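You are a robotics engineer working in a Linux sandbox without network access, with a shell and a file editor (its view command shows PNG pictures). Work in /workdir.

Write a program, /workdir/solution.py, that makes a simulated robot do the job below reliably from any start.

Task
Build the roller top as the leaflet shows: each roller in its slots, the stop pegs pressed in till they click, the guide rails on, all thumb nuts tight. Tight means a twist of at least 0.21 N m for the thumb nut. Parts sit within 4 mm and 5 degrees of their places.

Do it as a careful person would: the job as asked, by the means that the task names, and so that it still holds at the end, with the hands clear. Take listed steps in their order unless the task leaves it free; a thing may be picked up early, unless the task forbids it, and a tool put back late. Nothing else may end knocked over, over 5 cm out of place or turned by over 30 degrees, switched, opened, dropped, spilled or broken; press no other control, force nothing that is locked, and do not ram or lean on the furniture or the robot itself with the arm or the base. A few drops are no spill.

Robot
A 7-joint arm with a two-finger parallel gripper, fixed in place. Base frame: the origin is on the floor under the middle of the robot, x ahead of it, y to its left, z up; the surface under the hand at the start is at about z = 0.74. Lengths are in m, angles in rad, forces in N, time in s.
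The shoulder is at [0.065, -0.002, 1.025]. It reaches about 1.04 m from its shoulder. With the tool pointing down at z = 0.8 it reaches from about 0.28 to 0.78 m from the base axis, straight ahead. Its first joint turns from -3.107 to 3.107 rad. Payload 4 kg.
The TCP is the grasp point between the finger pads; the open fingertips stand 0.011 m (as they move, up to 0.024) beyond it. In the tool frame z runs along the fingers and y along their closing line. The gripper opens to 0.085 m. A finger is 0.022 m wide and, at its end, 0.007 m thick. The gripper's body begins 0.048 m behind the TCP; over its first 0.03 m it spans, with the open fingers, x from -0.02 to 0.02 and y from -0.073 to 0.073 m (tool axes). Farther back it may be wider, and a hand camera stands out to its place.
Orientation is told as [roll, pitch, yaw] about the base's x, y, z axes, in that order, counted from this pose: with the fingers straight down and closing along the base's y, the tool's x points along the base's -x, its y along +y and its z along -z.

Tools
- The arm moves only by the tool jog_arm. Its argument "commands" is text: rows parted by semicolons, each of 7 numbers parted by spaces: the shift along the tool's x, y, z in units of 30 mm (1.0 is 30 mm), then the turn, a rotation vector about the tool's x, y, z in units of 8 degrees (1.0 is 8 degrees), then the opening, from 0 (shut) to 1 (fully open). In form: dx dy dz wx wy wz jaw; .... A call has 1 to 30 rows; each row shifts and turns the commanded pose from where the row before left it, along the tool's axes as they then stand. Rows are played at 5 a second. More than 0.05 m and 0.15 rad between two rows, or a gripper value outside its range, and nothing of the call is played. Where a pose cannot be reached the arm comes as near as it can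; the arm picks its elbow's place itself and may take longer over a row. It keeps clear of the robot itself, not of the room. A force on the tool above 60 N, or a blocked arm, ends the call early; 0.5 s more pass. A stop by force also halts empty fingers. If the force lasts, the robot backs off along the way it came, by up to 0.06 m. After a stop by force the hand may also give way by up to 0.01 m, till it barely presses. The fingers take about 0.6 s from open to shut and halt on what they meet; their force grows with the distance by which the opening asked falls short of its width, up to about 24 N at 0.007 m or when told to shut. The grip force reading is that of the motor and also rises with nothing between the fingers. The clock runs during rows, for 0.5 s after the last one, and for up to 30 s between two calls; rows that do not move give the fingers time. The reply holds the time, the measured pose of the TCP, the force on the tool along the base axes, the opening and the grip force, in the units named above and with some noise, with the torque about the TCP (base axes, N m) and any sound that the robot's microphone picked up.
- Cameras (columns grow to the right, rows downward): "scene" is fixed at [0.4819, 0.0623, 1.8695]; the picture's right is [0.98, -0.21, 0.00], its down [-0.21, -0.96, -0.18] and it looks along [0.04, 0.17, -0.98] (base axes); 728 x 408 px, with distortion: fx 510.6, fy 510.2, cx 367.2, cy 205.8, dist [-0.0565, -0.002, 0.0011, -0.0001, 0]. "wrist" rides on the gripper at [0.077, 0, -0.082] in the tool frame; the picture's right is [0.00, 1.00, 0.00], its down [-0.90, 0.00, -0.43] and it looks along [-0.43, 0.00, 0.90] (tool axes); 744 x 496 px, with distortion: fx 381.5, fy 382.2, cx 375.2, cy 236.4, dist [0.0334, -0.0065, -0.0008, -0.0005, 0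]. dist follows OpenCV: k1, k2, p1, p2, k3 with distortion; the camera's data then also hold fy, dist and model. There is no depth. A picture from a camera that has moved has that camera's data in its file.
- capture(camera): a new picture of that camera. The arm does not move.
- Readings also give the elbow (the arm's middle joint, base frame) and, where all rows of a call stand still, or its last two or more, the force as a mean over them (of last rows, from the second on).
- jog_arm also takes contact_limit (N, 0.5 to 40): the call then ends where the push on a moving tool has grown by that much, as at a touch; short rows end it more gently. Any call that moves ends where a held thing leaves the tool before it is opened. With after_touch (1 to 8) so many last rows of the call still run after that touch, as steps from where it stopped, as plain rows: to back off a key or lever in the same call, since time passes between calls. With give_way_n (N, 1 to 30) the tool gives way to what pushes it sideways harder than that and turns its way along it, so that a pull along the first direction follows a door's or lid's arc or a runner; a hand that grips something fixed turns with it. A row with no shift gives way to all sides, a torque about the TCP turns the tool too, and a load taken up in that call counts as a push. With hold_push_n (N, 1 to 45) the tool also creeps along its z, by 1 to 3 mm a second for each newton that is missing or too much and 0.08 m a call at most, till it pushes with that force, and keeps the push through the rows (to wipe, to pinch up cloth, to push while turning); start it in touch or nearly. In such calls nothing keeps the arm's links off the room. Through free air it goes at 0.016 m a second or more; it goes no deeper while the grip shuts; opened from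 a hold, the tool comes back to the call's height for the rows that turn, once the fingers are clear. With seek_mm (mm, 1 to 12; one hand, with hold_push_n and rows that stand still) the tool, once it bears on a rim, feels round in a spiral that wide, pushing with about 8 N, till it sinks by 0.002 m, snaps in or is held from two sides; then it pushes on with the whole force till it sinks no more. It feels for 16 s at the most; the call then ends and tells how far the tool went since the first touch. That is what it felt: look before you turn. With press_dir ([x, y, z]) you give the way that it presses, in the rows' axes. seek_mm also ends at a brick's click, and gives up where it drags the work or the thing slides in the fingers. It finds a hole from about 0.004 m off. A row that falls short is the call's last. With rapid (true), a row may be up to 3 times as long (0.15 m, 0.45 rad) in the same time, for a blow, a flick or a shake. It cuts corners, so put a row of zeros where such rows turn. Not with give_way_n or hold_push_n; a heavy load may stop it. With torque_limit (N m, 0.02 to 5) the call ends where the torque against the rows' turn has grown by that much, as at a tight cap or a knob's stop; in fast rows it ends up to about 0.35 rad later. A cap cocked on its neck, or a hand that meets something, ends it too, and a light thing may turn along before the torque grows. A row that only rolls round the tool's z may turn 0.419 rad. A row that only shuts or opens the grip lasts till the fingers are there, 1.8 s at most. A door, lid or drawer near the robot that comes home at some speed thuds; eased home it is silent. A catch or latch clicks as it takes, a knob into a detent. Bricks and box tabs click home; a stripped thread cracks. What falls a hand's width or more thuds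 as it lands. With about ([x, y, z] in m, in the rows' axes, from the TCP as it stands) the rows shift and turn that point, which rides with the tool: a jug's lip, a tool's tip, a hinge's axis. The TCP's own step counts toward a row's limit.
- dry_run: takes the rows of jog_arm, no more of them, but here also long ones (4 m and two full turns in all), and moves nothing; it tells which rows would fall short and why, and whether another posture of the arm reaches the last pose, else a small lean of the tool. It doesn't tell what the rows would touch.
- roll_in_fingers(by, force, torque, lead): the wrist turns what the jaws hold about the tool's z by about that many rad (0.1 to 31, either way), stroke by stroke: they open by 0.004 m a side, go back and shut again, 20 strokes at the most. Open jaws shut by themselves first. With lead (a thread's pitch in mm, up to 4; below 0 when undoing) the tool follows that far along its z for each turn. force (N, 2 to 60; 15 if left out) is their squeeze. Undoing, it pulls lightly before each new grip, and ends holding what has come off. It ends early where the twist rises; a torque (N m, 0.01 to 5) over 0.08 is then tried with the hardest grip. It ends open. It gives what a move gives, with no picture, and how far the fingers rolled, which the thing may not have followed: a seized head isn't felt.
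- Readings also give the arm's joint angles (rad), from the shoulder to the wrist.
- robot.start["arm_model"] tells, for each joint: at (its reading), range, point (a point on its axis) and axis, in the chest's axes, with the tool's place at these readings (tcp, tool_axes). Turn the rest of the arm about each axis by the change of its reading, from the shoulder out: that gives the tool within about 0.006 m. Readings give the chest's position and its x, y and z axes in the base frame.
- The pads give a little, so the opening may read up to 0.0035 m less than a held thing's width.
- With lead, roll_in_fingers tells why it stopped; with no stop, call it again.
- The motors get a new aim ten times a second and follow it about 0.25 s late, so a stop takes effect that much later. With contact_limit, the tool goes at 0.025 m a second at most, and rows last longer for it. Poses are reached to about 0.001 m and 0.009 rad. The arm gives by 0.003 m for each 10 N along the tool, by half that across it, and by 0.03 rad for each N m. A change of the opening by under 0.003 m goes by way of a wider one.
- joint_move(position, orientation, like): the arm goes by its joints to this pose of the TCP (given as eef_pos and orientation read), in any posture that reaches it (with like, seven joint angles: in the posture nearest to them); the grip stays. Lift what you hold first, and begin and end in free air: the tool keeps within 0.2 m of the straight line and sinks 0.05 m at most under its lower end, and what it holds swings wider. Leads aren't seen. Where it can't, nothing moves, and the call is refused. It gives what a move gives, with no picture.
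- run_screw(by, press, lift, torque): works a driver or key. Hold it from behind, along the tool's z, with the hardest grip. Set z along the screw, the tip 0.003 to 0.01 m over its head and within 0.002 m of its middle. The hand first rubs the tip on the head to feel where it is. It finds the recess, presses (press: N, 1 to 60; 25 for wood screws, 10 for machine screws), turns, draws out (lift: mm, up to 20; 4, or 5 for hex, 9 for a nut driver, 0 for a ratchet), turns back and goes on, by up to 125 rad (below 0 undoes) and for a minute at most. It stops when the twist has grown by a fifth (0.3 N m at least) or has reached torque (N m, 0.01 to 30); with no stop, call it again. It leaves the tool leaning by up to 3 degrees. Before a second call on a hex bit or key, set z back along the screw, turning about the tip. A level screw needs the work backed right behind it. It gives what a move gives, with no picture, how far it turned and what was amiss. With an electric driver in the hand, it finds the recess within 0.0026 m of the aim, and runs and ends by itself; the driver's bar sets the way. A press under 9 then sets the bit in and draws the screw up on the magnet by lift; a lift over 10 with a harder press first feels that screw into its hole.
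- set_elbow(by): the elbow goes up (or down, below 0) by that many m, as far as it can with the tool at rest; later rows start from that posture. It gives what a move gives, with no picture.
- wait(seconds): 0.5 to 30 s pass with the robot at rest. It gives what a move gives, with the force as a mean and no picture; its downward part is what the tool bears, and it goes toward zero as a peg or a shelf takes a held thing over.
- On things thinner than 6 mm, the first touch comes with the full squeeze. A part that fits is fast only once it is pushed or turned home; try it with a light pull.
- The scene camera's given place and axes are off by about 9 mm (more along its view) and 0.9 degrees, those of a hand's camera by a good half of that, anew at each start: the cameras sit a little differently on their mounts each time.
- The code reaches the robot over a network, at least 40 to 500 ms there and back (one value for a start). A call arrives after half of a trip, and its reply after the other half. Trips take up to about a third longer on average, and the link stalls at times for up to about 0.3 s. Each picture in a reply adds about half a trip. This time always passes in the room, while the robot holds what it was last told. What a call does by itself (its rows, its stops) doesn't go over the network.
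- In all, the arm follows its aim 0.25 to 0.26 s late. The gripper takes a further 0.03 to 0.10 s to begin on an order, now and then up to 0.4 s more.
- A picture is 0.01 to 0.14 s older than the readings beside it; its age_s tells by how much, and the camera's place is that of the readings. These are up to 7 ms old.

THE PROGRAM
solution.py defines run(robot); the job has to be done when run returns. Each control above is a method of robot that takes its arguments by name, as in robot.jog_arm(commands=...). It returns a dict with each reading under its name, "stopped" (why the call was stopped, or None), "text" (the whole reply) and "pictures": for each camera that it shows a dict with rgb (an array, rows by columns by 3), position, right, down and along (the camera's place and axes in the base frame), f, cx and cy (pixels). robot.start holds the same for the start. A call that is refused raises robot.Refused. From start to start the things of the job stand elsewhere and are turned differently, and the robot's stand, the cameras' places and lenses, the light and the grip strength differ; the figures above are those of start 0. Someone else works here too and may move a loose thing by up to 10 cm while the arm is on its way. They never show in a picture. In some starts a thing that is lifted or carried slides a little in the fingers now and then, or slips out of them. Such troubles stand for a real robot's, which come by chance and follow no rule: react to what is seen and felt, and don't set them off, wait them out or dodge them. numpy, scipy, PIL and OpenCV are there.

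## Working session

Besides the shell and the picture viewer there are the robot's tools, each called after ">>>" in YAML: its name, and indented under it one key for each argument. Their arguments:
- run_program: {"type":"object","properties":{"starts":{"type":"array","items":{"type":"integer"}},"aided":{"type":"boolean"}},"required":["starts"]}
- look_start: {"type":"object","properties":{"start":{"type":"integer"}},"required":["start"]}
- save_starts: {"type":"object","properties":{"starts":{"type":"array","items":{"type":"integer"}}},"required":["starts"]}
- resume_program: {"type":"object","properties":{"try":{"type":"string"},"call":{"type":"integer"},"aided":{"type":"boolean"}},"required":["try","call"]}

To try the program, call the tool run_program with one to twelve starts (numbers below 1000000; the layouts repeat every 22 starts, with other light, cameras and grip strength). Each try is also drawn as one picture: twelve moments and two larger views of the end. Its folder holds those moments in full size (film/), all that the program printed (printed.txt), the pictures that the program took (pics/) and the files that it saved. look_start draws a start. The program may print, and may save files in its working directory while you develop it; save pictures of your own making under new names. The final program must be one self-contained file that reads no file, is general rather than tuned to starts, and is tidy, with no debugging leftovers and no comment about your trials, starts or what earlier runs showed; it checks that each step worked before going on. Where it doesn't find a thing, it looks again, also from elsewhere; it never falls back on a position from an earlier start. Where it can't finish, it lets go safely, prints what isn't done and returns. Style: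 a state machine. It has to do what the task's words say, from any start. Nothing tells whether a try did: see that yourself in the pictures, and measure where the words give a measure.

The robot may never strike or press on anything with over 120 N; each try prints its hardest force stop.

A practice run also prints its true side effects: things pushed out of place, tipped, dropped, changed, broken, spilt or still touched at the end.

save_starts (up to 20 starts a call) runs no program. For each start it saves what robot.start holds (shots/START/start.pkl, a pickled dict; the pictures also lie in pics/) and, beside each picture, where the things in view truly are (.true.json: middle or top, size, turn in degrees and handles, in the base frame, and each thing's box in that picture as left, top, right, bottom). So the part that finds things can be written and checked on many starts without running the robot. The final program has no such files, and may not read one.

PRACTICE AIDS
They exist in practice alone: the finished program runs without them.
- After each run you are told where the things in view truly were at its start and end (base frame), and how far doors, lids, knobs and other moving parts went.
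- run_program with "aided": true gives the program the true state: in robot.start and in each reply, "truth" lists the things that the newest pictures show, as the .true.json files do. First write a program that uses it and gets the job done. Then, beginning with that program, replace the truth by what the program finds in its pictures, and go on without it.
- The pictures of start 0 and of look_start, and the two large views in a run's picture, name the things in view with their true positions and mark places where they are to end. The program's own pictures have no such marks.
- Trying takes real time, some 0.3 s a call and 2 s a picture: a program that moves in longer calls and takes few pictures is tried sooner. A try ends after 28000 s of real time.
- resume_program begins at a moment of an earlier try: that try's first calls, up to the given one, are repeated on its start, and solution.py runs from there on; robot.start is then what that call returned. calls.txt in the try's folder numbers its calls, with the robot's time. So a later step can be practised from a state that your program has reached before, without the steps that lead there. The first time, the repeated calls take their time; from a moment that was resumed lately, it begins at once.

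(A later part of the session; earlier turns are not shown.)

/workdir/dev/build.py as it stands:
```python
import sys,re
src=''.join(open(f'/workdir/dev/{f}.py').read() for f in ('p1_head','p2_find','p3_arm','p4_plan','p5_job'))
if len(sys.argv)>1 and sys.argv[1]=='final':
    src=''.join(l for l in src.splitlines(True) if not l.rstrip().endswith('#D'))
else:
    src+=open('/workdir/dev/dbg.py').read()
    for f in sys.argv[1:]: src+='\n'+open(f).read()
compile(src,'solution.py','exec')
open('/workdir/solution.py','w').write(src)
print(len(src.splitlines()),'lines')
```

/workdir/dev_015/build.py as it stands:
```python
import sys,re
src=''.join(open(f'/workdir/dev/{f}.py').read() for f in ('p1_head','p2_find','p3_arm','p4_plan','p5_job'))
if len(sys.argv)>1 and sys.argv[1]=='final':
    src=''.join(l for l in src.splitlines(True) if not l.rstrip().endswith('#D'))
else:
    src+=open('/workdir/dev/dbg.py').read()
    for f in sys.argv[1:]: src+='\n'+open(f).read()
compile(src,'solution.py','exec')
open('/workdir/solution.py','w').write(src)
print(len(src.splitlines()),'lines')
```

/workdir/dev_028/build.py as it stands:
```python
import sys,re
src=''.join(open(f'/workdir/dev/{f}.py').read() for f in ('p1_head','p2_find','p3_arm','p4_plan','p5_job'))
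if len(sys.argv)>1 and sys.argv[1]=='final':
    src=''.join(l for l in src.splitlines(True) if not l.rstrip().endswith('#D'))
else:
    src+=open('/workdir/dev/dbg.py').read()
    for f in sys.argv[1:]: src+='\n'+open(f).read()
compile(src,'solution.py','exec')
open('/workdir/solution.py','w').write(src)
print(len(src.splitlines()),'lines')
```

```bash
cd /workdir && cat dev/p5_job.py
```

```text
# ------------------------------------------------------------------------- the state machine

CLEAR_Z = TABLE_Z + 0.20
MOST_TROUBLES = 14                      # in a row
MOST_MISSES, MOST_DRAWS = 4, 3          # with one part
PEG_PUSH, LIFT_PULL = 30, 8
TIGHT = 0.27                    # N m, with a margin over the 0.21 that is asked
STROKE, STROKES = 2.2, 13
STUD_TURNS = 37                 # rad from a nut's first thread to the rail

# Overviews: azimuth from the frame, radius looked at, pitch of the tool, opening.
OVERVIEWS = ((0.7, 0.57, 0.38, 0.085), (0, 0.70, 0.6, 0.085), (0, 0.55, 0.35, 0.085), (-0.7, 0.57, 0.38, 0.085))
FURTHER_OVERVIEWS = ((-1.1, 0.42, 0.1, 0), (-0.35, 0.72, 0.65, 0), (-0.3, 0.38, 0.05, 0), (0.3, 0.38, 0.05, 0),
                     (0.35, 0.72, 0.65, 0), (1.1, 0.42, 0.1, 0), (1.0, 0.72, 0.65, 0), (-1.0, 0.72, 0.65, 0))
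# Close views for the calibration: x on the frame, heading from its azimuth, pitch of the tool.
CLOSE_VIEWS = ((0.1, -1.2, 0.2), (-0.1, 0, 0), (0.1, 1.2, 0.2), (-0.1, 1.2, 0.5))
# Where to aim after a miss, along and across the seat.
RETRIES = 0.0015 * np.array([(0, 0), (0, 0), (1, 1), (-1, -1)])


class State(enum.Enum):
    FIND_FRAME = enum.auto()
    CALIBRATE = enum.auto()
    SURVEY = enum.auto()
    CHOOSE = enum.auto()
    PICK = enum.auto()
    ALIGN = enum.auto()
    PLACE = enum.auto()
    PRESS = enum.auto()
    SCREW = enum.auto()
    TIGHTEN = enum.auto()
    INSPECT = enum.auto()
    RECOVER = enum.auto()
    SEARCH = enum.auto()
    DRAW_CLEAR = enum.auto()
    SET_DOWN = enum.auto()
    FINISH = enum.auto()


def work_azimuth(picture):
    """The direction in which the scene camera sees the yellow rails."""
    view = View(picture, table_tint(picture))
    yellow, grid = from_above([view], "yellow", around(0, 0, TABLE_Z + RAIL_R), 0.8, 0.004)
    points = grid[(yellow > 0) & (np.linalg.norm(grid[..., :2] - SHOULDER[:2], axis=-1) < 0.8)]
    return azimuth_of(np.median(points, axis=0)) if len(points) > 40 else None


class Builder:
    """Each state is a method that does one step, checks it and returns the next state."""

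    def __init__(self, robot):
        self.robot, self.arm = robot, Arm(robot)
        self.mount = inverse(self.arm.tool) @ camera_pose(robot.start["pictures"]["wrist"])
        self.calibrated = False
        self.troubles = self.draws = self.most_done = 0
        self.tint = self.frame = self.job = None
        self.wood = self.things = None          # maps of what else lies on the table
        self.lead = None                        # where a part may have got to
        self.seats, self.parts, self.leaflet = make_seats(), [], []
        self.doubted, self.shunned = [], []     # places that held no part; grasps that failed

    def run(self):
        state = State.FIND_FRAME
        try:
            while state is not State.FINISH:
                state = self.step(state)
        finally:
            self.finish()

    def step(self, state):
        log('==', state.name, self.job and (self.job.part.kind.name, self.job.seat.name))  #D
        try:
            return getattr(self, state.name.lower())()
        except (Trouble, self.robot.Refused) as trouble:
            print(f"{state.name}: {trouble}")
            log('TROUBLE', trouble)  #D
            self.troubles += 1
            return State.RECOVER if self.troubles <= MOST_TROUBLES + 3 else State.FINISH

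    # What is known

    def target(self, seat):
        return self.frame @ seat.local

    def fixtures(self, but=None):
        """The frame, what is built into it and the leaflet, as solids."""
        parts = [seat.kind.solid(self.target(seat)) for seat in self.seats if seat.filled and seat is not but]
        return frame_solids(self.frame) + parts + self.leaflet

    def accounted_for(self, kind):
        """The parts of a kind that are known to be in their seats or waiting, as solids."""
        return [kind.solid(self.target(seat)) for seat in self.seats if seat.filled and seat.kind is kind] + \
            [part.solid for part in self.parts if part.kind is kind]

    def beside(self, part):
        """The solids round a loose part."""
        solids = self.fixtures() + [other.solid for other in self.parts if other is not part]
        return [solid for solid in solids if solid.distance(part.place[:3, 3]) < 0.25]

    def built(self):
        return [(seat.kind, seat.local) for seat in self.seats if seat.fast]

    def load(self):
        return [self.job.part.kind.solid(self.arm.tool @ self.job.held)] if self.holding() else []

    def open_seats(self):
        """The seats of the leaflet's next step that still want their part."""
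        waiting = [seat for seat in self.seats if not seat.fast]
        kind = min((seat.kind for seat in waiting), key=BUILD_ORDER.index, default=None)
        return [seat for seat in waiting if seat.kind is kind]

    def holding(self):
        return self.job is not None and self.arm.jaw == 0 and abs(self.arm.opening - self.job.part.kind.width) < 0.005

    def carry_height(self):
        return CARRY_Z + self.job.part.kind.half[2] + self.job.goal[2, 3] - self.target(self.job.seat)[2, 3]

    # Looking

    def look(self):
        reply = self.robot.capture(camera="wrist")
        picture = reply["pictures"]["wrist"]
        view = View(picture, table_tint(picture) if self.tint is None else self.tint,
                    self.arm.tool, self.mount, self.arm.opening, 4 if self.calibrated else 20)
        keep(view, reply, self)  #D
        return view

    def overview(self, azimuth, radius, pitch, opening):
        self.arm.travel(viewpoint(around(azimuth, radius, TABLE_Z), 0.48, azimuth, pitch), CLEAR_Z, opening)
        return self.look()

    def look_round(self, point, distance):
        """Three close views of a point, from different sides."""
        views, pitch = [], 0.1 if distance > 0.25 else -0.1
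        sides = (-1.4, 0, 1.4) if polar(self.arm.tool)[3] < 0 else (1.4, 0, -1.4)
        for heading in sides:
            goal = viewpoint(point, distance, azimuth_of(point) + heading,
                             0.65 if heading == 0 and radius_of(point) > 0.68 else pitch)
            self.arm.travel(self.arm.cleared(goal), CARRY_Z + 0.05, FULL_OPENING)
            views.append(self.look())
        return views

    def follow_frame(self, views):
        """Measures the frame anew near where it was. Tells whether it is still there."""
        frame = track_frame(views, self.frame, self.load(), self.built())
        self.frame = self.frame if frame is None else frame
        return frame is not None

    def frame_lost(self):
        print("The roller frame is not where it was.")
        self.troubles += 1
        return State.FIND_FRAME if self.troubles <= MOST_TROUBLES else State.RECOVER

    def follow_part(self, first):
        """Measures the part that is to be picked anew, near where it was, and moves the grasp along."""
        view, part = self.look(), self.job.part
        play = (0.012, 0.008, 0.004 * (part.kind is not RAIL), 0, 0, 0.06) if part.kind.long else \
            (0.008, 0.008, 0.001, 0, 0, 0.15 * (part.quarters == 1))
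        result = fit([view], part.kind, part.place, play, axes=part.level[:3, :3])
        if part.kind is RAIL and first and not part.quarters:
            slid = slide_to_holes([view], result.place)
            result = Fit(part.place) if slid is None else fit([view], RAIL, slid, (0.004, 0.002, 0, 0, 0, 0.01))
        log('part', result.support, result.found, between(part.place, result.place) * 1e3, near(part.kind, result.place))  #D
        if result.support < 0.35 or result.found < 20:
            raise Trouble(f"the {part.kind.name} is not where it was")
        self.job.grasp = result.place @ inverse(part.place) @ self.job.grasp
        part.place = result.place

    def follow_held(self, view):
        """Measures how the part sits in the hand, in case it has slid."""
        job, kind, axes = self.job, self.job.part.kind, view.tool[:3, :3]
        narrow = (0.003, 0.001, 0.001, 0.01, 0.02, 0.015)
        wide = (0.008, 0.002, 0.006, 0.02, 0.05, 0.03) if kind is NUT else (0.015, 0.002, 0.010, 0.02, 0.2, 0.03)
        guess = view.tool @ job.held
        holed = slide_to_holes([view], guess, 0.03) if kind is RAIL else None
        kept = fit([view], kind, guess, narrow, axes=axes, search=False)
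        slid = fit([view], kind, guess if holed is None else holed, wide, axes=axes)
        best = slid if slid.found > 1.1 * kept.found + 4 else kept
        for f in (kept, slid):  #D
            log('held', f is best, f.support, f.found, between(job.held, inverse(view.tool) @ f.place) * 1e3, near(kind, f.place))  #D
        if best.found < 15:
            raise Trouble(f"the {kind.name} is not seen in the hand")
        job.held = inverse(view.tool) @ best.place

    # The states

    def find_frame(self):
        if self.frame is not None:
            guess = azimuth_of(self.frame[:3, 3])
        else:
            guess = work_azimuth(self.robot.start["pictures"]["scene"]) or azimuth_of(self.arm.tool[:3, 3])
        for offset in (0, 0.35, -0.35, -0.8, 0.8, 1.3, -1.3):
            view = self.overview(guess + offset, 0.57, 0.38, self.arm.jaw if self.holding() else FULL_OPENING)
            frame = find_frame([view], around(guess + offset, 0.57, TABLE_Z), 0.45, self.load(), self.built())
            if frame is not None:
                self.frame = frame
                if self.calibrated:
                    return State.ALIGN if self.holding() else State.SURVEY
                self.tint = plate_tint(view, frame)
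                return State.CALIBRATE
        raise Trouble("the roller frame is not to be seen")

    def calibrate(self):
        views, places = [], []
        azimuth = azimuth_of(self.frame[:3, 3])
        for x, heading, pitch in CLOSE_VIEWS:
            goal = viewpoint(carry(self.frame, (x, 0, 0.02)), 0.19, azimuth + heading, pitch)
            self.arm.travel(goal, TABLE_Z + 0.13, FULL_OPENING)
            view = self.look()
            first = places[-1] if places else self.frame
            guesses = [first, self.frame] + [shifted(first, by) for by in corners(-np.full(3, 0.01), np.full(3, 0.01))]
            for guess in guesses:
                result = fit([view], FRAME, guess, (0.014, 0.014, 0.01, 0.015, 0.015, 0.03))
                log('cal', result.support, result.found)  #D
                if result.support > 0.62:
                    views.append(view)
                    places.append(result.place)
                    break
        if len(views) < 3:
            raise Trouble("the roller frame is not where it was")
        mount, frame = calibrate(views, places, self.mount)
        check = fit(views, FRAME, frame, np.zeros(6), search=False)
        log('calibrated', check.support, between(self.mount, mount) * 1e3, frame[:3, 3], yaw_of(frame))  #D
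        if check.support < 0.6:
            raise Trouble("the pictures of the roller frame do not agree")
        self.mount, self.frame, self.calibrated = mount, on_table(frame), True
        return State.SURVEY

    def survey(self):
        azimuth = azimuth_of(self.frame[:3, 3])
        order = OVERVIEWS if azimuth_of(self.arm.tool[:3, 3]) > azimuth else OVERVIEWS[::-1]
        views = [self.overview(azimuth + offset, *rest) for offset, *rest in order]
        if not self.follow_frame(views):
            return self.frame_lost()
        self.leaflet = self.leaflet or find_leaflet(views, self.frame)
        self.arm.keep_off = self.leaflet or behind(self.frame)
        wanted = {kind: sum(seat.kind is kind and not seat.filled for seat in self.seats) for kind in BUILD_ORDER}
        found = {kind: [] for kind in BUILD_ORDER}

        def unsure(kind):
            return sum(part.merit > SURE for part in found[kind]) < wanted[kind]

        for offset, *rest in FURTHER_OVERVIEWS + ((None,),):
            for kind in BUILD_ORDER:
                if unsure(kind):
                    found[kind] = find_parts(views, kind, wanted[kind], self.frame, self.fixtures(), self.doubted)
            log('found', [len(found[kind]) for kind in BUILD_ORDER], list(wanted.values()), len(self.leaflet))  #D
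            if offset is None or not any(map(unsure, BUILD_ORDER)):
                break
            views.append(self.overview(azimuth + offset, *rest))
        self.parts, centre = sum(found.values(), []), self.frame[:3, 3]
        self.wood, self.things = Clutter(views, centre, "wood", 0), Clutter(views, centre, "thing", -0.15, self.parts)
        for kind in {seat.kind for seat in self.open_seats() if len(found[seat.kind]) < wanted[seat.kind]}:
            known = self.accounted_for(kind) + [NUT.solid(place) for place in self.doubted]
            stray = find_stray(views, kind, centre, 0.66, self.frame, self.fixtures(), known)
            if stray is not None:
                self.lead = stray.place
                return State.SEARCH
        return State.CHOOSE

    def search(self):
        """Looks closely for a part that went astray. It may turn out to be in its seat."""
        seats, lead, self.lead = self.open_seats(), self.lead, None
        kind, views = seats[0].kind, []
        for distance, radius in ((0.3, 0.17), (0.26 if kind.long else 0.2, 0.03)):
            views += self.look_round(np.r_[lead[:2, 3], np.clip(lead[2, 3], TABLE_Z + 0.02, TABLE_Z + 0.05)], distance)
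            self.follow_frame(views)
            part = find_stray(views, kind, lead[:3, 3], radius, self.frame, self.fixtures(), self.accounted_for(kind))
            if part is None:
                self.doubted.append(lead)
                raise Trouble(f"no {kind.name} is found there")
            log('stray', carry(inverse(self.frame), part.place[:3, 3]), part.quarters, part.place[2, 2], near(kind, part.place))  #D
            if kind.long and apart(part.place, lead) < 0.06:
                break
            lead = part.place
        for seat in seats:
            if not part.quarters and seat.holds(inverse(self.frame) @ part.place):
                self.job, seat.filled, seat.checked = Job(part, seat), True, kind is not NUT or seat.screwed > 0
                if kind is not NUT:
                    return self.seat_done()
                self.arm.travel(self.over_nut(0) @ pose(-0.04 * Z), CARRY_Z + 0.035, NUT.width + 0.014)
                return State.SCREW
        self.parts.append(part)
        return State.CHOOSE

    def job_for(self, part, seats):
        """A job that takes the part to a seat, or else to a rest from which that is easier; or None."""
        fixed, beside = self.fixtures(), self.beside(part) + [self.wood] * (part.kind not in ROLLERS)
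        upright = not part.quarters and (part.kind.long or part.place[2, 2] > 0.99)
        job = plan(part, seats, self.frame, beside, fixed, self.shunned) if upright else None
        if job is None and part.stray:
            solids = fixed + [other.solid for other in self.parts if other is not part] + [self.things, self.wood]
< truncated lines 295-300 >
...n self.beside(job.part))

    def choose(self):
        seats = self.open_seats()
        if not seats:
            return State.FINISH
        kind = seats[0].kind
        parts = [part for part in self.parts if part.kind is kind]
        if len(parts) < len(seats):
            raise Trouble(f"a {kind.name} is missing")
        if kind is RAIL:    # a rail that is built on next to the waiting one would be in the hand's way
            seats = [max(seats, key=lambda seat: sum(apart(self.target(seat), part.place) for part in parts))]
        parts.sort(key=lambda part: (not part.stray, -radius_of(part.place[:3, 3])))
        jobs = []
        for part in parts:
            jobs.append(self.job_for(part, seats))
            if jobs[-1] and part.stray and over_frame(self.frame, part.place, 0.02):
                jobs = jobs[-1:]
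                break
            if jobs[-1] and kind is not RAIL and jobs[-1].cost < 7:
                break
        self.job = min(filter(None, jobs), key=lambda job: job.cost, default=None)
        if parts[0].stray and self.draws < MOST_DRAWS and (self.job is None or self.cramped(self.job)):
            self.job = self.job or Job(parts[0], seats[0])
            return State.DRAW_CLEAR
        self.draws = 0
        if self.job is None:
            self.doubted += [part.place for part in parts]
            raise Trouble(f"no {kind.name} is found within reach")
        log('job', kind.name, self.job.seat.name, self.job.cost, polar(self.job.grasp), self.job.opening, polar(self.job.goal), self.job.held[:3, 3])  #D
        return State.PICK

    def pick(self):
        arm, job, kind = self.arm, self.job, self.job.part.kind
        self.parts.remove(job.part)
        to_hole = max(RAIL_GRIP_OFFSET + job.held[0, 3], 0) * (kind is RAIL and not job.part.quarters)
        arm.travel(reachable(job.grasp @ pose((to_hole, 0, -0.08))), CARRY_Z + 0.035, job.opening)
        self.follow_part(first=True)
        arm.move(job.grasp @ pose(-0.032 * Z), step=0.02, rest=2)
        self.follow_part(first=False)
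        hover = job.grasp @ pose(-0.032 * Z)
        if np.linalg.norm(between(arm.aim, hover) * (1, 1, 1, 0.1, 0.1, 0.1)) > 0.0005:
            arm.settle(hover)
        if arm.feel(job.grasp[:3, 3] - arm.aim[:3, 3], 6) and (inverse(job.grasp) @ arm.tool)[2, 3] < -0.002:
            self.shunned.append(job.grasp)
            raise Trouble(f"the fingers met something on their way to the {kind.name}")
        job.held = in_hand(arm.tool, job.part)
        arm.grip(0)
        if not self.holding():
            self.shunned.append(job.grasp)
            raise Trouble(f"the fingers did not close on the {kind.name}")
        job.lifted = True
        arm.burden = carry(job.held, skin(-np.array(kind.half), kind.half, 0.03))
        if not (arm.lift(0.035, LIFT_PULL) and self.holding()):
            raise Trouble(f"the {kind.name} did not come up with the hand")
        return State.ALIGN if job.seat in self.seats else State.SET_DOWN

    def align(self):
        arm, job, kind = self.arm, self.job, self.job.part.kind
        job.aim_at(self.target(job.seat))
        aside = 0 if kind.long else -0.04 * unit(job.goal[:3, 0] * (1, 1, 0))
        if kind is RAIL:
            aside = 0.5 * (self.frame - self.target(job.seat))[:3, 3] * (1, 1, 0)
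        height = self.carry_height()
        arm.travel(within_reach(shifted(job.goal, aside + Z * (height - job.goal[2, 3]))), height)
        view = self.look()
        self.follow_held(view)
        if not self.follow_frame([view]):
            return self.frame_lost()
        job.aim_at(self.target(job.seat))
        return State.PLACE

    def gap(self):
        """How high the held part is over its seat, where the fingers hold it."""
        held = self.job.held
        gripped = X * (-held[:3, 3] @ held[:3, 0]) * self.job.part.kind.long
        return carry(self.arm.tool @ held, gripped)[2] - self.target(self.job.seat)[2, 3]

    def place(self):
        arm, job, kind = self.arm, self.job, self.job.part.kind
        goal = shifted(job.goal, self.target(job.seat)[:3, :2] @ RETRIES[job.misses])
        arm.move(within_reach(shifted(goal, Z * (self.carry_height() - goal[2, 3]))), step=0.02, rest=0)
        if arm.feel(goal[:3, 3] + Z * (kind.entry + 0.013) - arm.aim[:3, 3], 8):
            raise Trouble(f"something is in the way over {job.seat.name}")
        arm.settle(shifted(goal, Z * (kind.entry + 0.004)))
        touched = arm.feel(-Z * (kind.entry + 0.012), 3.5, 0.003)
        log('gap', touched, self.gap() * 1e3)  #D
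        if not (touched and self.work_home()):
            raise Trouble(f"the {kind.name} did not go into {job.seat.name}")
        if kind is PEG:
            return State.PRESS
        self.let_go()
        job.seat.filled, job.seat.screwed = True, 0.0
        return State.SCREW if kind is NUT else self.seat_done()

    def is_home(self, slack=0.0):
        """Tells whether the held part is down in its seat. A nut shows it by not giving way sideways."""
        arm, job, kind = self.arm, self.job, self.job.part.kind
        aside = (inverse(self.target(job.seat)) @ arm.tool @ job.held)[1, 3]
        if not self.holding() or self.gap() > kind.home + slack or abs(aside) > 0.008:
            return False
        if kind is not NUT:
            return True
        start = arm.tool
        arm.move(shifted(start, 0.001 * Z), rest=0)
        arm.feel(0.0045 * start[:3, 1], 5, 0.002)
        on_stud = apart(start, arm.tool) < 0.0022
        log('on stud', on_stud, between(start, arm.tool) * 1e3)  #D
        arm.move(start, rest=0)
        return on_stud

    def work_home(self):
        """Works a part that bears on a rim down: by a nudge, in a spiral, and a rail also by swinging it."""
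        arm, kind = self.arm, self.job.part.kind
        for _ in range(3 if kind.long else 1):
            if self.is_home():
                return True
            before = self.gap()
            if kind.long and before < 0.02:
                arm.feel(-Z * (before + 0.008), 6, 0.002)
                log('pushed', self.gap() * 1e3)  #D
            if not kind.long or (kind is RAIL and self.gap() > 0.008):
                arm.bear_down([arm.aim] * 2, 5, seek_mm=3)
                log('sought', self.gap() * 1e3, arm.stopped, arm.reply.get('the tool went since the first touch'))  #D
            if kind is RAIL and not self.is_home():
                holes = carry(arm.tool @ self.job.held, [STUD_X * X, -STUD_X * X])
                near = min(holes, key=lambda hole: np.linalg.norm(hole - arm.tool[:3, 3]))
                swing = 0.02 * np.sin(np.linspace(0, 2 * np.pi, 13))
                arm.bear_down([turned(arm.aim, angle * Z, near) for angle in swing], 6)
                log('swung', self.gap() * 1e3)  #D
            if self.gap() > before - 0.0015:
                break
        return self.is_home(slack=kind.entry / 6 if kind.long else 0.0)     # it may have slid in the fingers

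    def let_go(self):
        kind = self.job.part.kind
        self.arm.grip(kind.width + (0.005 if kind in ROLLERS else 0.014))
        self.arm.burden = self.arm.burden[:0]
        if kind is not NUT:
            self.back_off()

    def back_off(self):
        self.arm.move(reachable(self.arm.aim @ pose(-0.035 * Z)), step=0.012, rest=0)

    def seat_done(self):
        kind = self.job.seat.kind
        self.job.seat.filled = self.job.seat.fast = True
        self.job = None
        done = sum(seat.fast for seat in self.seats)
        if done > self.most_done:
            self.most_done, self.troubles = done, 0
        return State.CHOOSE if any(seat.kind is kind for seat in self.open_seats()) else State.INSPECT

    def press(self):
        arm = self.arm
        arm.heard = ""
        arm.feel(-Z * (self.gap() + 0.014), PEG_PUSH, 0.001)
        log('pressed', arm.heard, self.gap() * 1e3)  #D
        arm.move(arm.tool)
        if "snap" not in arm.heard:
            raise Trouble("the stop peg did not click")
        self.let_go()
        return self.seat_done()

    def over_nut(self, twist):
        """The hand round the nut, as upright as the arm can reach, and rolled about its own axis."""
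        stud = self.target(self.job.seat)[:3, 3]
        for lean in np.arange(0, 0.26, 0.02):
            floor = stud[2] - NUT_HALF + 0.002 + 0.029 * np.sin(lean)
            tool = lowered(stud + 0.004 * Z, tool_axes(azimuth_of(stud), lean), floor)
            if posture(tool)[0] < REACH:
                break
        return tool @ pose(axes=turn(Z * -twist))

    def regrip(self, twist, jaw):
        """Opens, rolls back to that twist and shuts on the nut again."""
        arm, wide = self.arm, NUT.width + 0.010
        rows = [(arm.aim, wide)] * 2 + arm.rolling(polar(arm.tool)[3] - twist, wide, 0.41)
        arm.run(rows + [(rows[-1][0], wide), (rows[-1][0], jaw)], 0)
        arm.aim = rows[-1][0]
        if abs(arm.opening - NUT.width) > 0.003:
            raise Trouble("the thumb nut is not on its stud")

    def screw(self):
        arm, seat = self.arm, self.job.seat
        arm.settle(self.over_nut(polar(arm.tool)[3]))
        for _ in range(STROKES):
            self.regrip(STROKE, NUT.width - 0.004)
            step = 0.41 if seat.screwed < STUD_TURNS - 6 else 0.2
            free = arm.play(arm.rolling(2 * STROKE, arm.jaw, step), torque_limit=0.1)
            seat.screwed += STROKE - polar(arm.tool)[3]
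            log('stroke', seat.screwed, free)  #D
            if not free and seat.screwed > STUD_TURNS - 8:
                return State.TIGHTEN
        raise Trouble("the thumb nut does not run down its stud")

    def tighten(self):
        """Turns with the full grip till the twist is there, then on till the pads slip on the nut."""
        arm = self.arm
        for _ in range(8):
            self.regrip(0.6, 0)
            if arm.play(arm.rolling(1.2, 0, 0.1), torque_limit=TIGHT):
                continue
            self.regrip(0.6, 0)
            arm.play(arm.rolling(1.2, 0, 0.1), torque_limit=2.5 * TIGHT)
            log('TIGHT', arm.reply['wrist_torque'], arm.reply['grasp_force'], arm.stopped)  #D
            if arm.stopped or arm.reply["wrist_torque"][2] > 0.1:
                arm.grip(NUT.width + 0.010)
                self.back_off()
                return self.seat_done()
        raise Trouble("the thumb nut does not come tight")

    def inspect(self):
        azimuth, views = azimuth_of(self.frame[:3, 3]), []
        for x in sorted((-0.09, 0.09), key=lambda x: apart(self.frame @ pose(x * X), self.arm.tool)):
            goal = viewpoint(carry(self.frame, (x, 0, 0.03)), 0.25, azimuth, 0.3)
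            self.arm.travel(goal, CARRY_Z + 0.05, FULL_OPENING)
            views.append(self.look())
        if not self.follow_frame(views):
            return self.frame_lost()
        step = max((seat.kind for seat in self.seats if seat.filled), key=BUILD_ORDER.index)
        for seat in self.seats:
            if seat.kind is step and not seat.checked and not self.sits(seat, views):
                seat.filled = seat.fast = False
                self.lead = self.target(seat)
                raise Trouble(f"the {step.name} does not sit in {seat.name}")
        return State.CHOOSE

    def sits(self, seat, views):
        """Tells whether the pictures show the seat's part in its place."""
        kind, target = seat.kind, self.target(seat)
        result = fit(views, kind, target, (0.004, 0.003, 0.002, 0, 0.02, 0.03 * kind.long), self.fixtures(but=seat))
        log('seat', seat.name, result.support, result.found, between(target, result.place) * 1e3)  #D
        off = np.linalg.norm((result.place - target)[:3, 3])
        return result.support > 0.52 and result.found >= 20 and off < 0.0045

    def recover(self):
        """Frees the hand. A part that is still held is tried again or put back, any other is looked for."""
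        arm, job, given_up = self.arm, self.job, self.troubles > MOST_TROUBLES
        arm.come_to_rest()
        if job is not None:
            last_seen = arm.tool @ job.held if job.lifted else job.part.place
            carried, job.seat.filled = self.holding() and not job.seat.filled, False
            if carried and arm.lift(np.clip(self.carry_height() - arm.aim[2, 3], 0.005, 0.04), LIFT_PULL):
                job.misses += 1
                if job.seat in self.seats and job.misses < MOST_MISSES and not given_up:
                    return State.ALIGN
                job.goal = job.grasp @ in_hand(job.grasp, job.part) @ inverse(job.held)
                return State.SET_DOWN
            arm.grip(max(arm.opening, job.part.kind.width) + 0.008)
            arm.burden, self.job, self.lead = arm.burden[:0], None, last_seen
        self.back_off()
        if given_up:
            return State.FINISH
        if self.lead is not None:
            return State.SEARCH
        return State.SURVEY if self.calibrated else State.FIND_FRAME

    def draw_clear(self):
        """Draws a part away from what it lies against, so that a finger fits between."""
        arm, part = self.arm, self.job.part
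        self.parts.remove(part)
        self.draws += 1
        tool, shift = drawing(part, self.beside(part))
        arm.travel(shifted(tool, 0.012 * Z), CARRY_Z + 0.035, 0)
        if not arm.feel(-0.022 * Z, 3, 0.003):
            raise Trouble(f"the {part.kind.name} is not felt under the fingers")
        arm.bear_down([shifted(arm.aim, step * shift) for step in np.linspace(0, 1, 12)], 4)
        self.back_off()
        self.job, self.lead = None, shifted(part.place, shift / 2)
        return State.SEARCH

    def set_down(self):
        """Lays the held part on its rest, or back where it came from."""
        arm, job = self.arm, self.job
        arm.travel(shifted(job.goal, 0.03 * Z), CARRY_Z + 0.035)
        if not arm.feel(-0.042 * Z, 3, 0.003):
            raise Trouble(f"the {job.part.kind.name} found no rest")
        log('set down', between(job.goal, arm.tool) * 1e3)  #D
        self.lead, self.troubles = arm.tool @ job.held, self.troubles + 1
        room = 0.008
        arm.move(shifted(arm.tool, room / 2 * arm.tool[2, 1] * arm.tool[:3, 1]), jaw=arm.opening + room, rest=2)
        arm.burden, self.job = arm.burden[:0], None
        self.back_off()
        return State.SEARCH if self.troubles <= MOST_TROUBLES else State.FINISH

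    def finish(self):
        arm = self.arm
        try:
            if self.holding():
                arm.feel(Z * (TABLE_Z - arm.tool[2, 3]), 3)
                arm.grip(arm.opening + 0.008)
            arm.move(within_reach(shifted(arm.aim, Z * max(CLEAR_Z - arm.aim[2, 3], 0))))
        except (Trouble, self.robot.Refused) as trouble:
            print(f"FINISH: {trouble}")
        undone = [f"the {seat.kind.name} for {seat.name}" for seat in self.seats if not seat.fast]
        print("Not done: " + ", ".join(undone) if undone else "The roller top is built.")


def run(robot):
    Builder(robot).run()
```

```bash
cd /workdir && python3 dev/build.py final && python3 dev/undef.py; cmp solution.py solution_033_cand.py && echo same; wc -l solution.py; grep -n "log(\|#D\|truth\|keep(\|open(" solution.py | head
```

```text
1960 lines
unused local back hand_boxes
unused local s frame_solids
unused local own all_profiles
unused local span fit
unused local place find_frame
unused local play track_frame
unused local resting fit_in_groove
unused local arc odd_spot
unused local kind open_seats
unused local near work_home
unused: ['run']
unused methods: ['__init__', '__init__', '__init__', '__init__', 'find_frame', 'calibrate', 'survey', 'search', 'choose', 'pick', 'align', 'press', 'screw', 'tighten', 'inspect', 'recover', 'draw_clear', 'set_down']
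long lines []
same
1960 solution.py
190:    hue = np.log(rgb[:, [0, 2]] / rgb[:, [1]])
256:            cool, green = np.log(b / r), np.log(g / r)
262:            yellow = ramp(np.log(b / g), -0.16, -0.32) * ramp(green / np.minimum(cool, -0.01), 0.36, 0.27)
267:                "blue": ramp(cool, 0.6, 0.95) * ramp(np.log(b / g), 0.3, 0.5),
870:        light = np.ma.array(np.log(view.read(view.rgb, pixels)[0].sum(-1) + 30), mask=hidden).reshape(-1, len(along))
```

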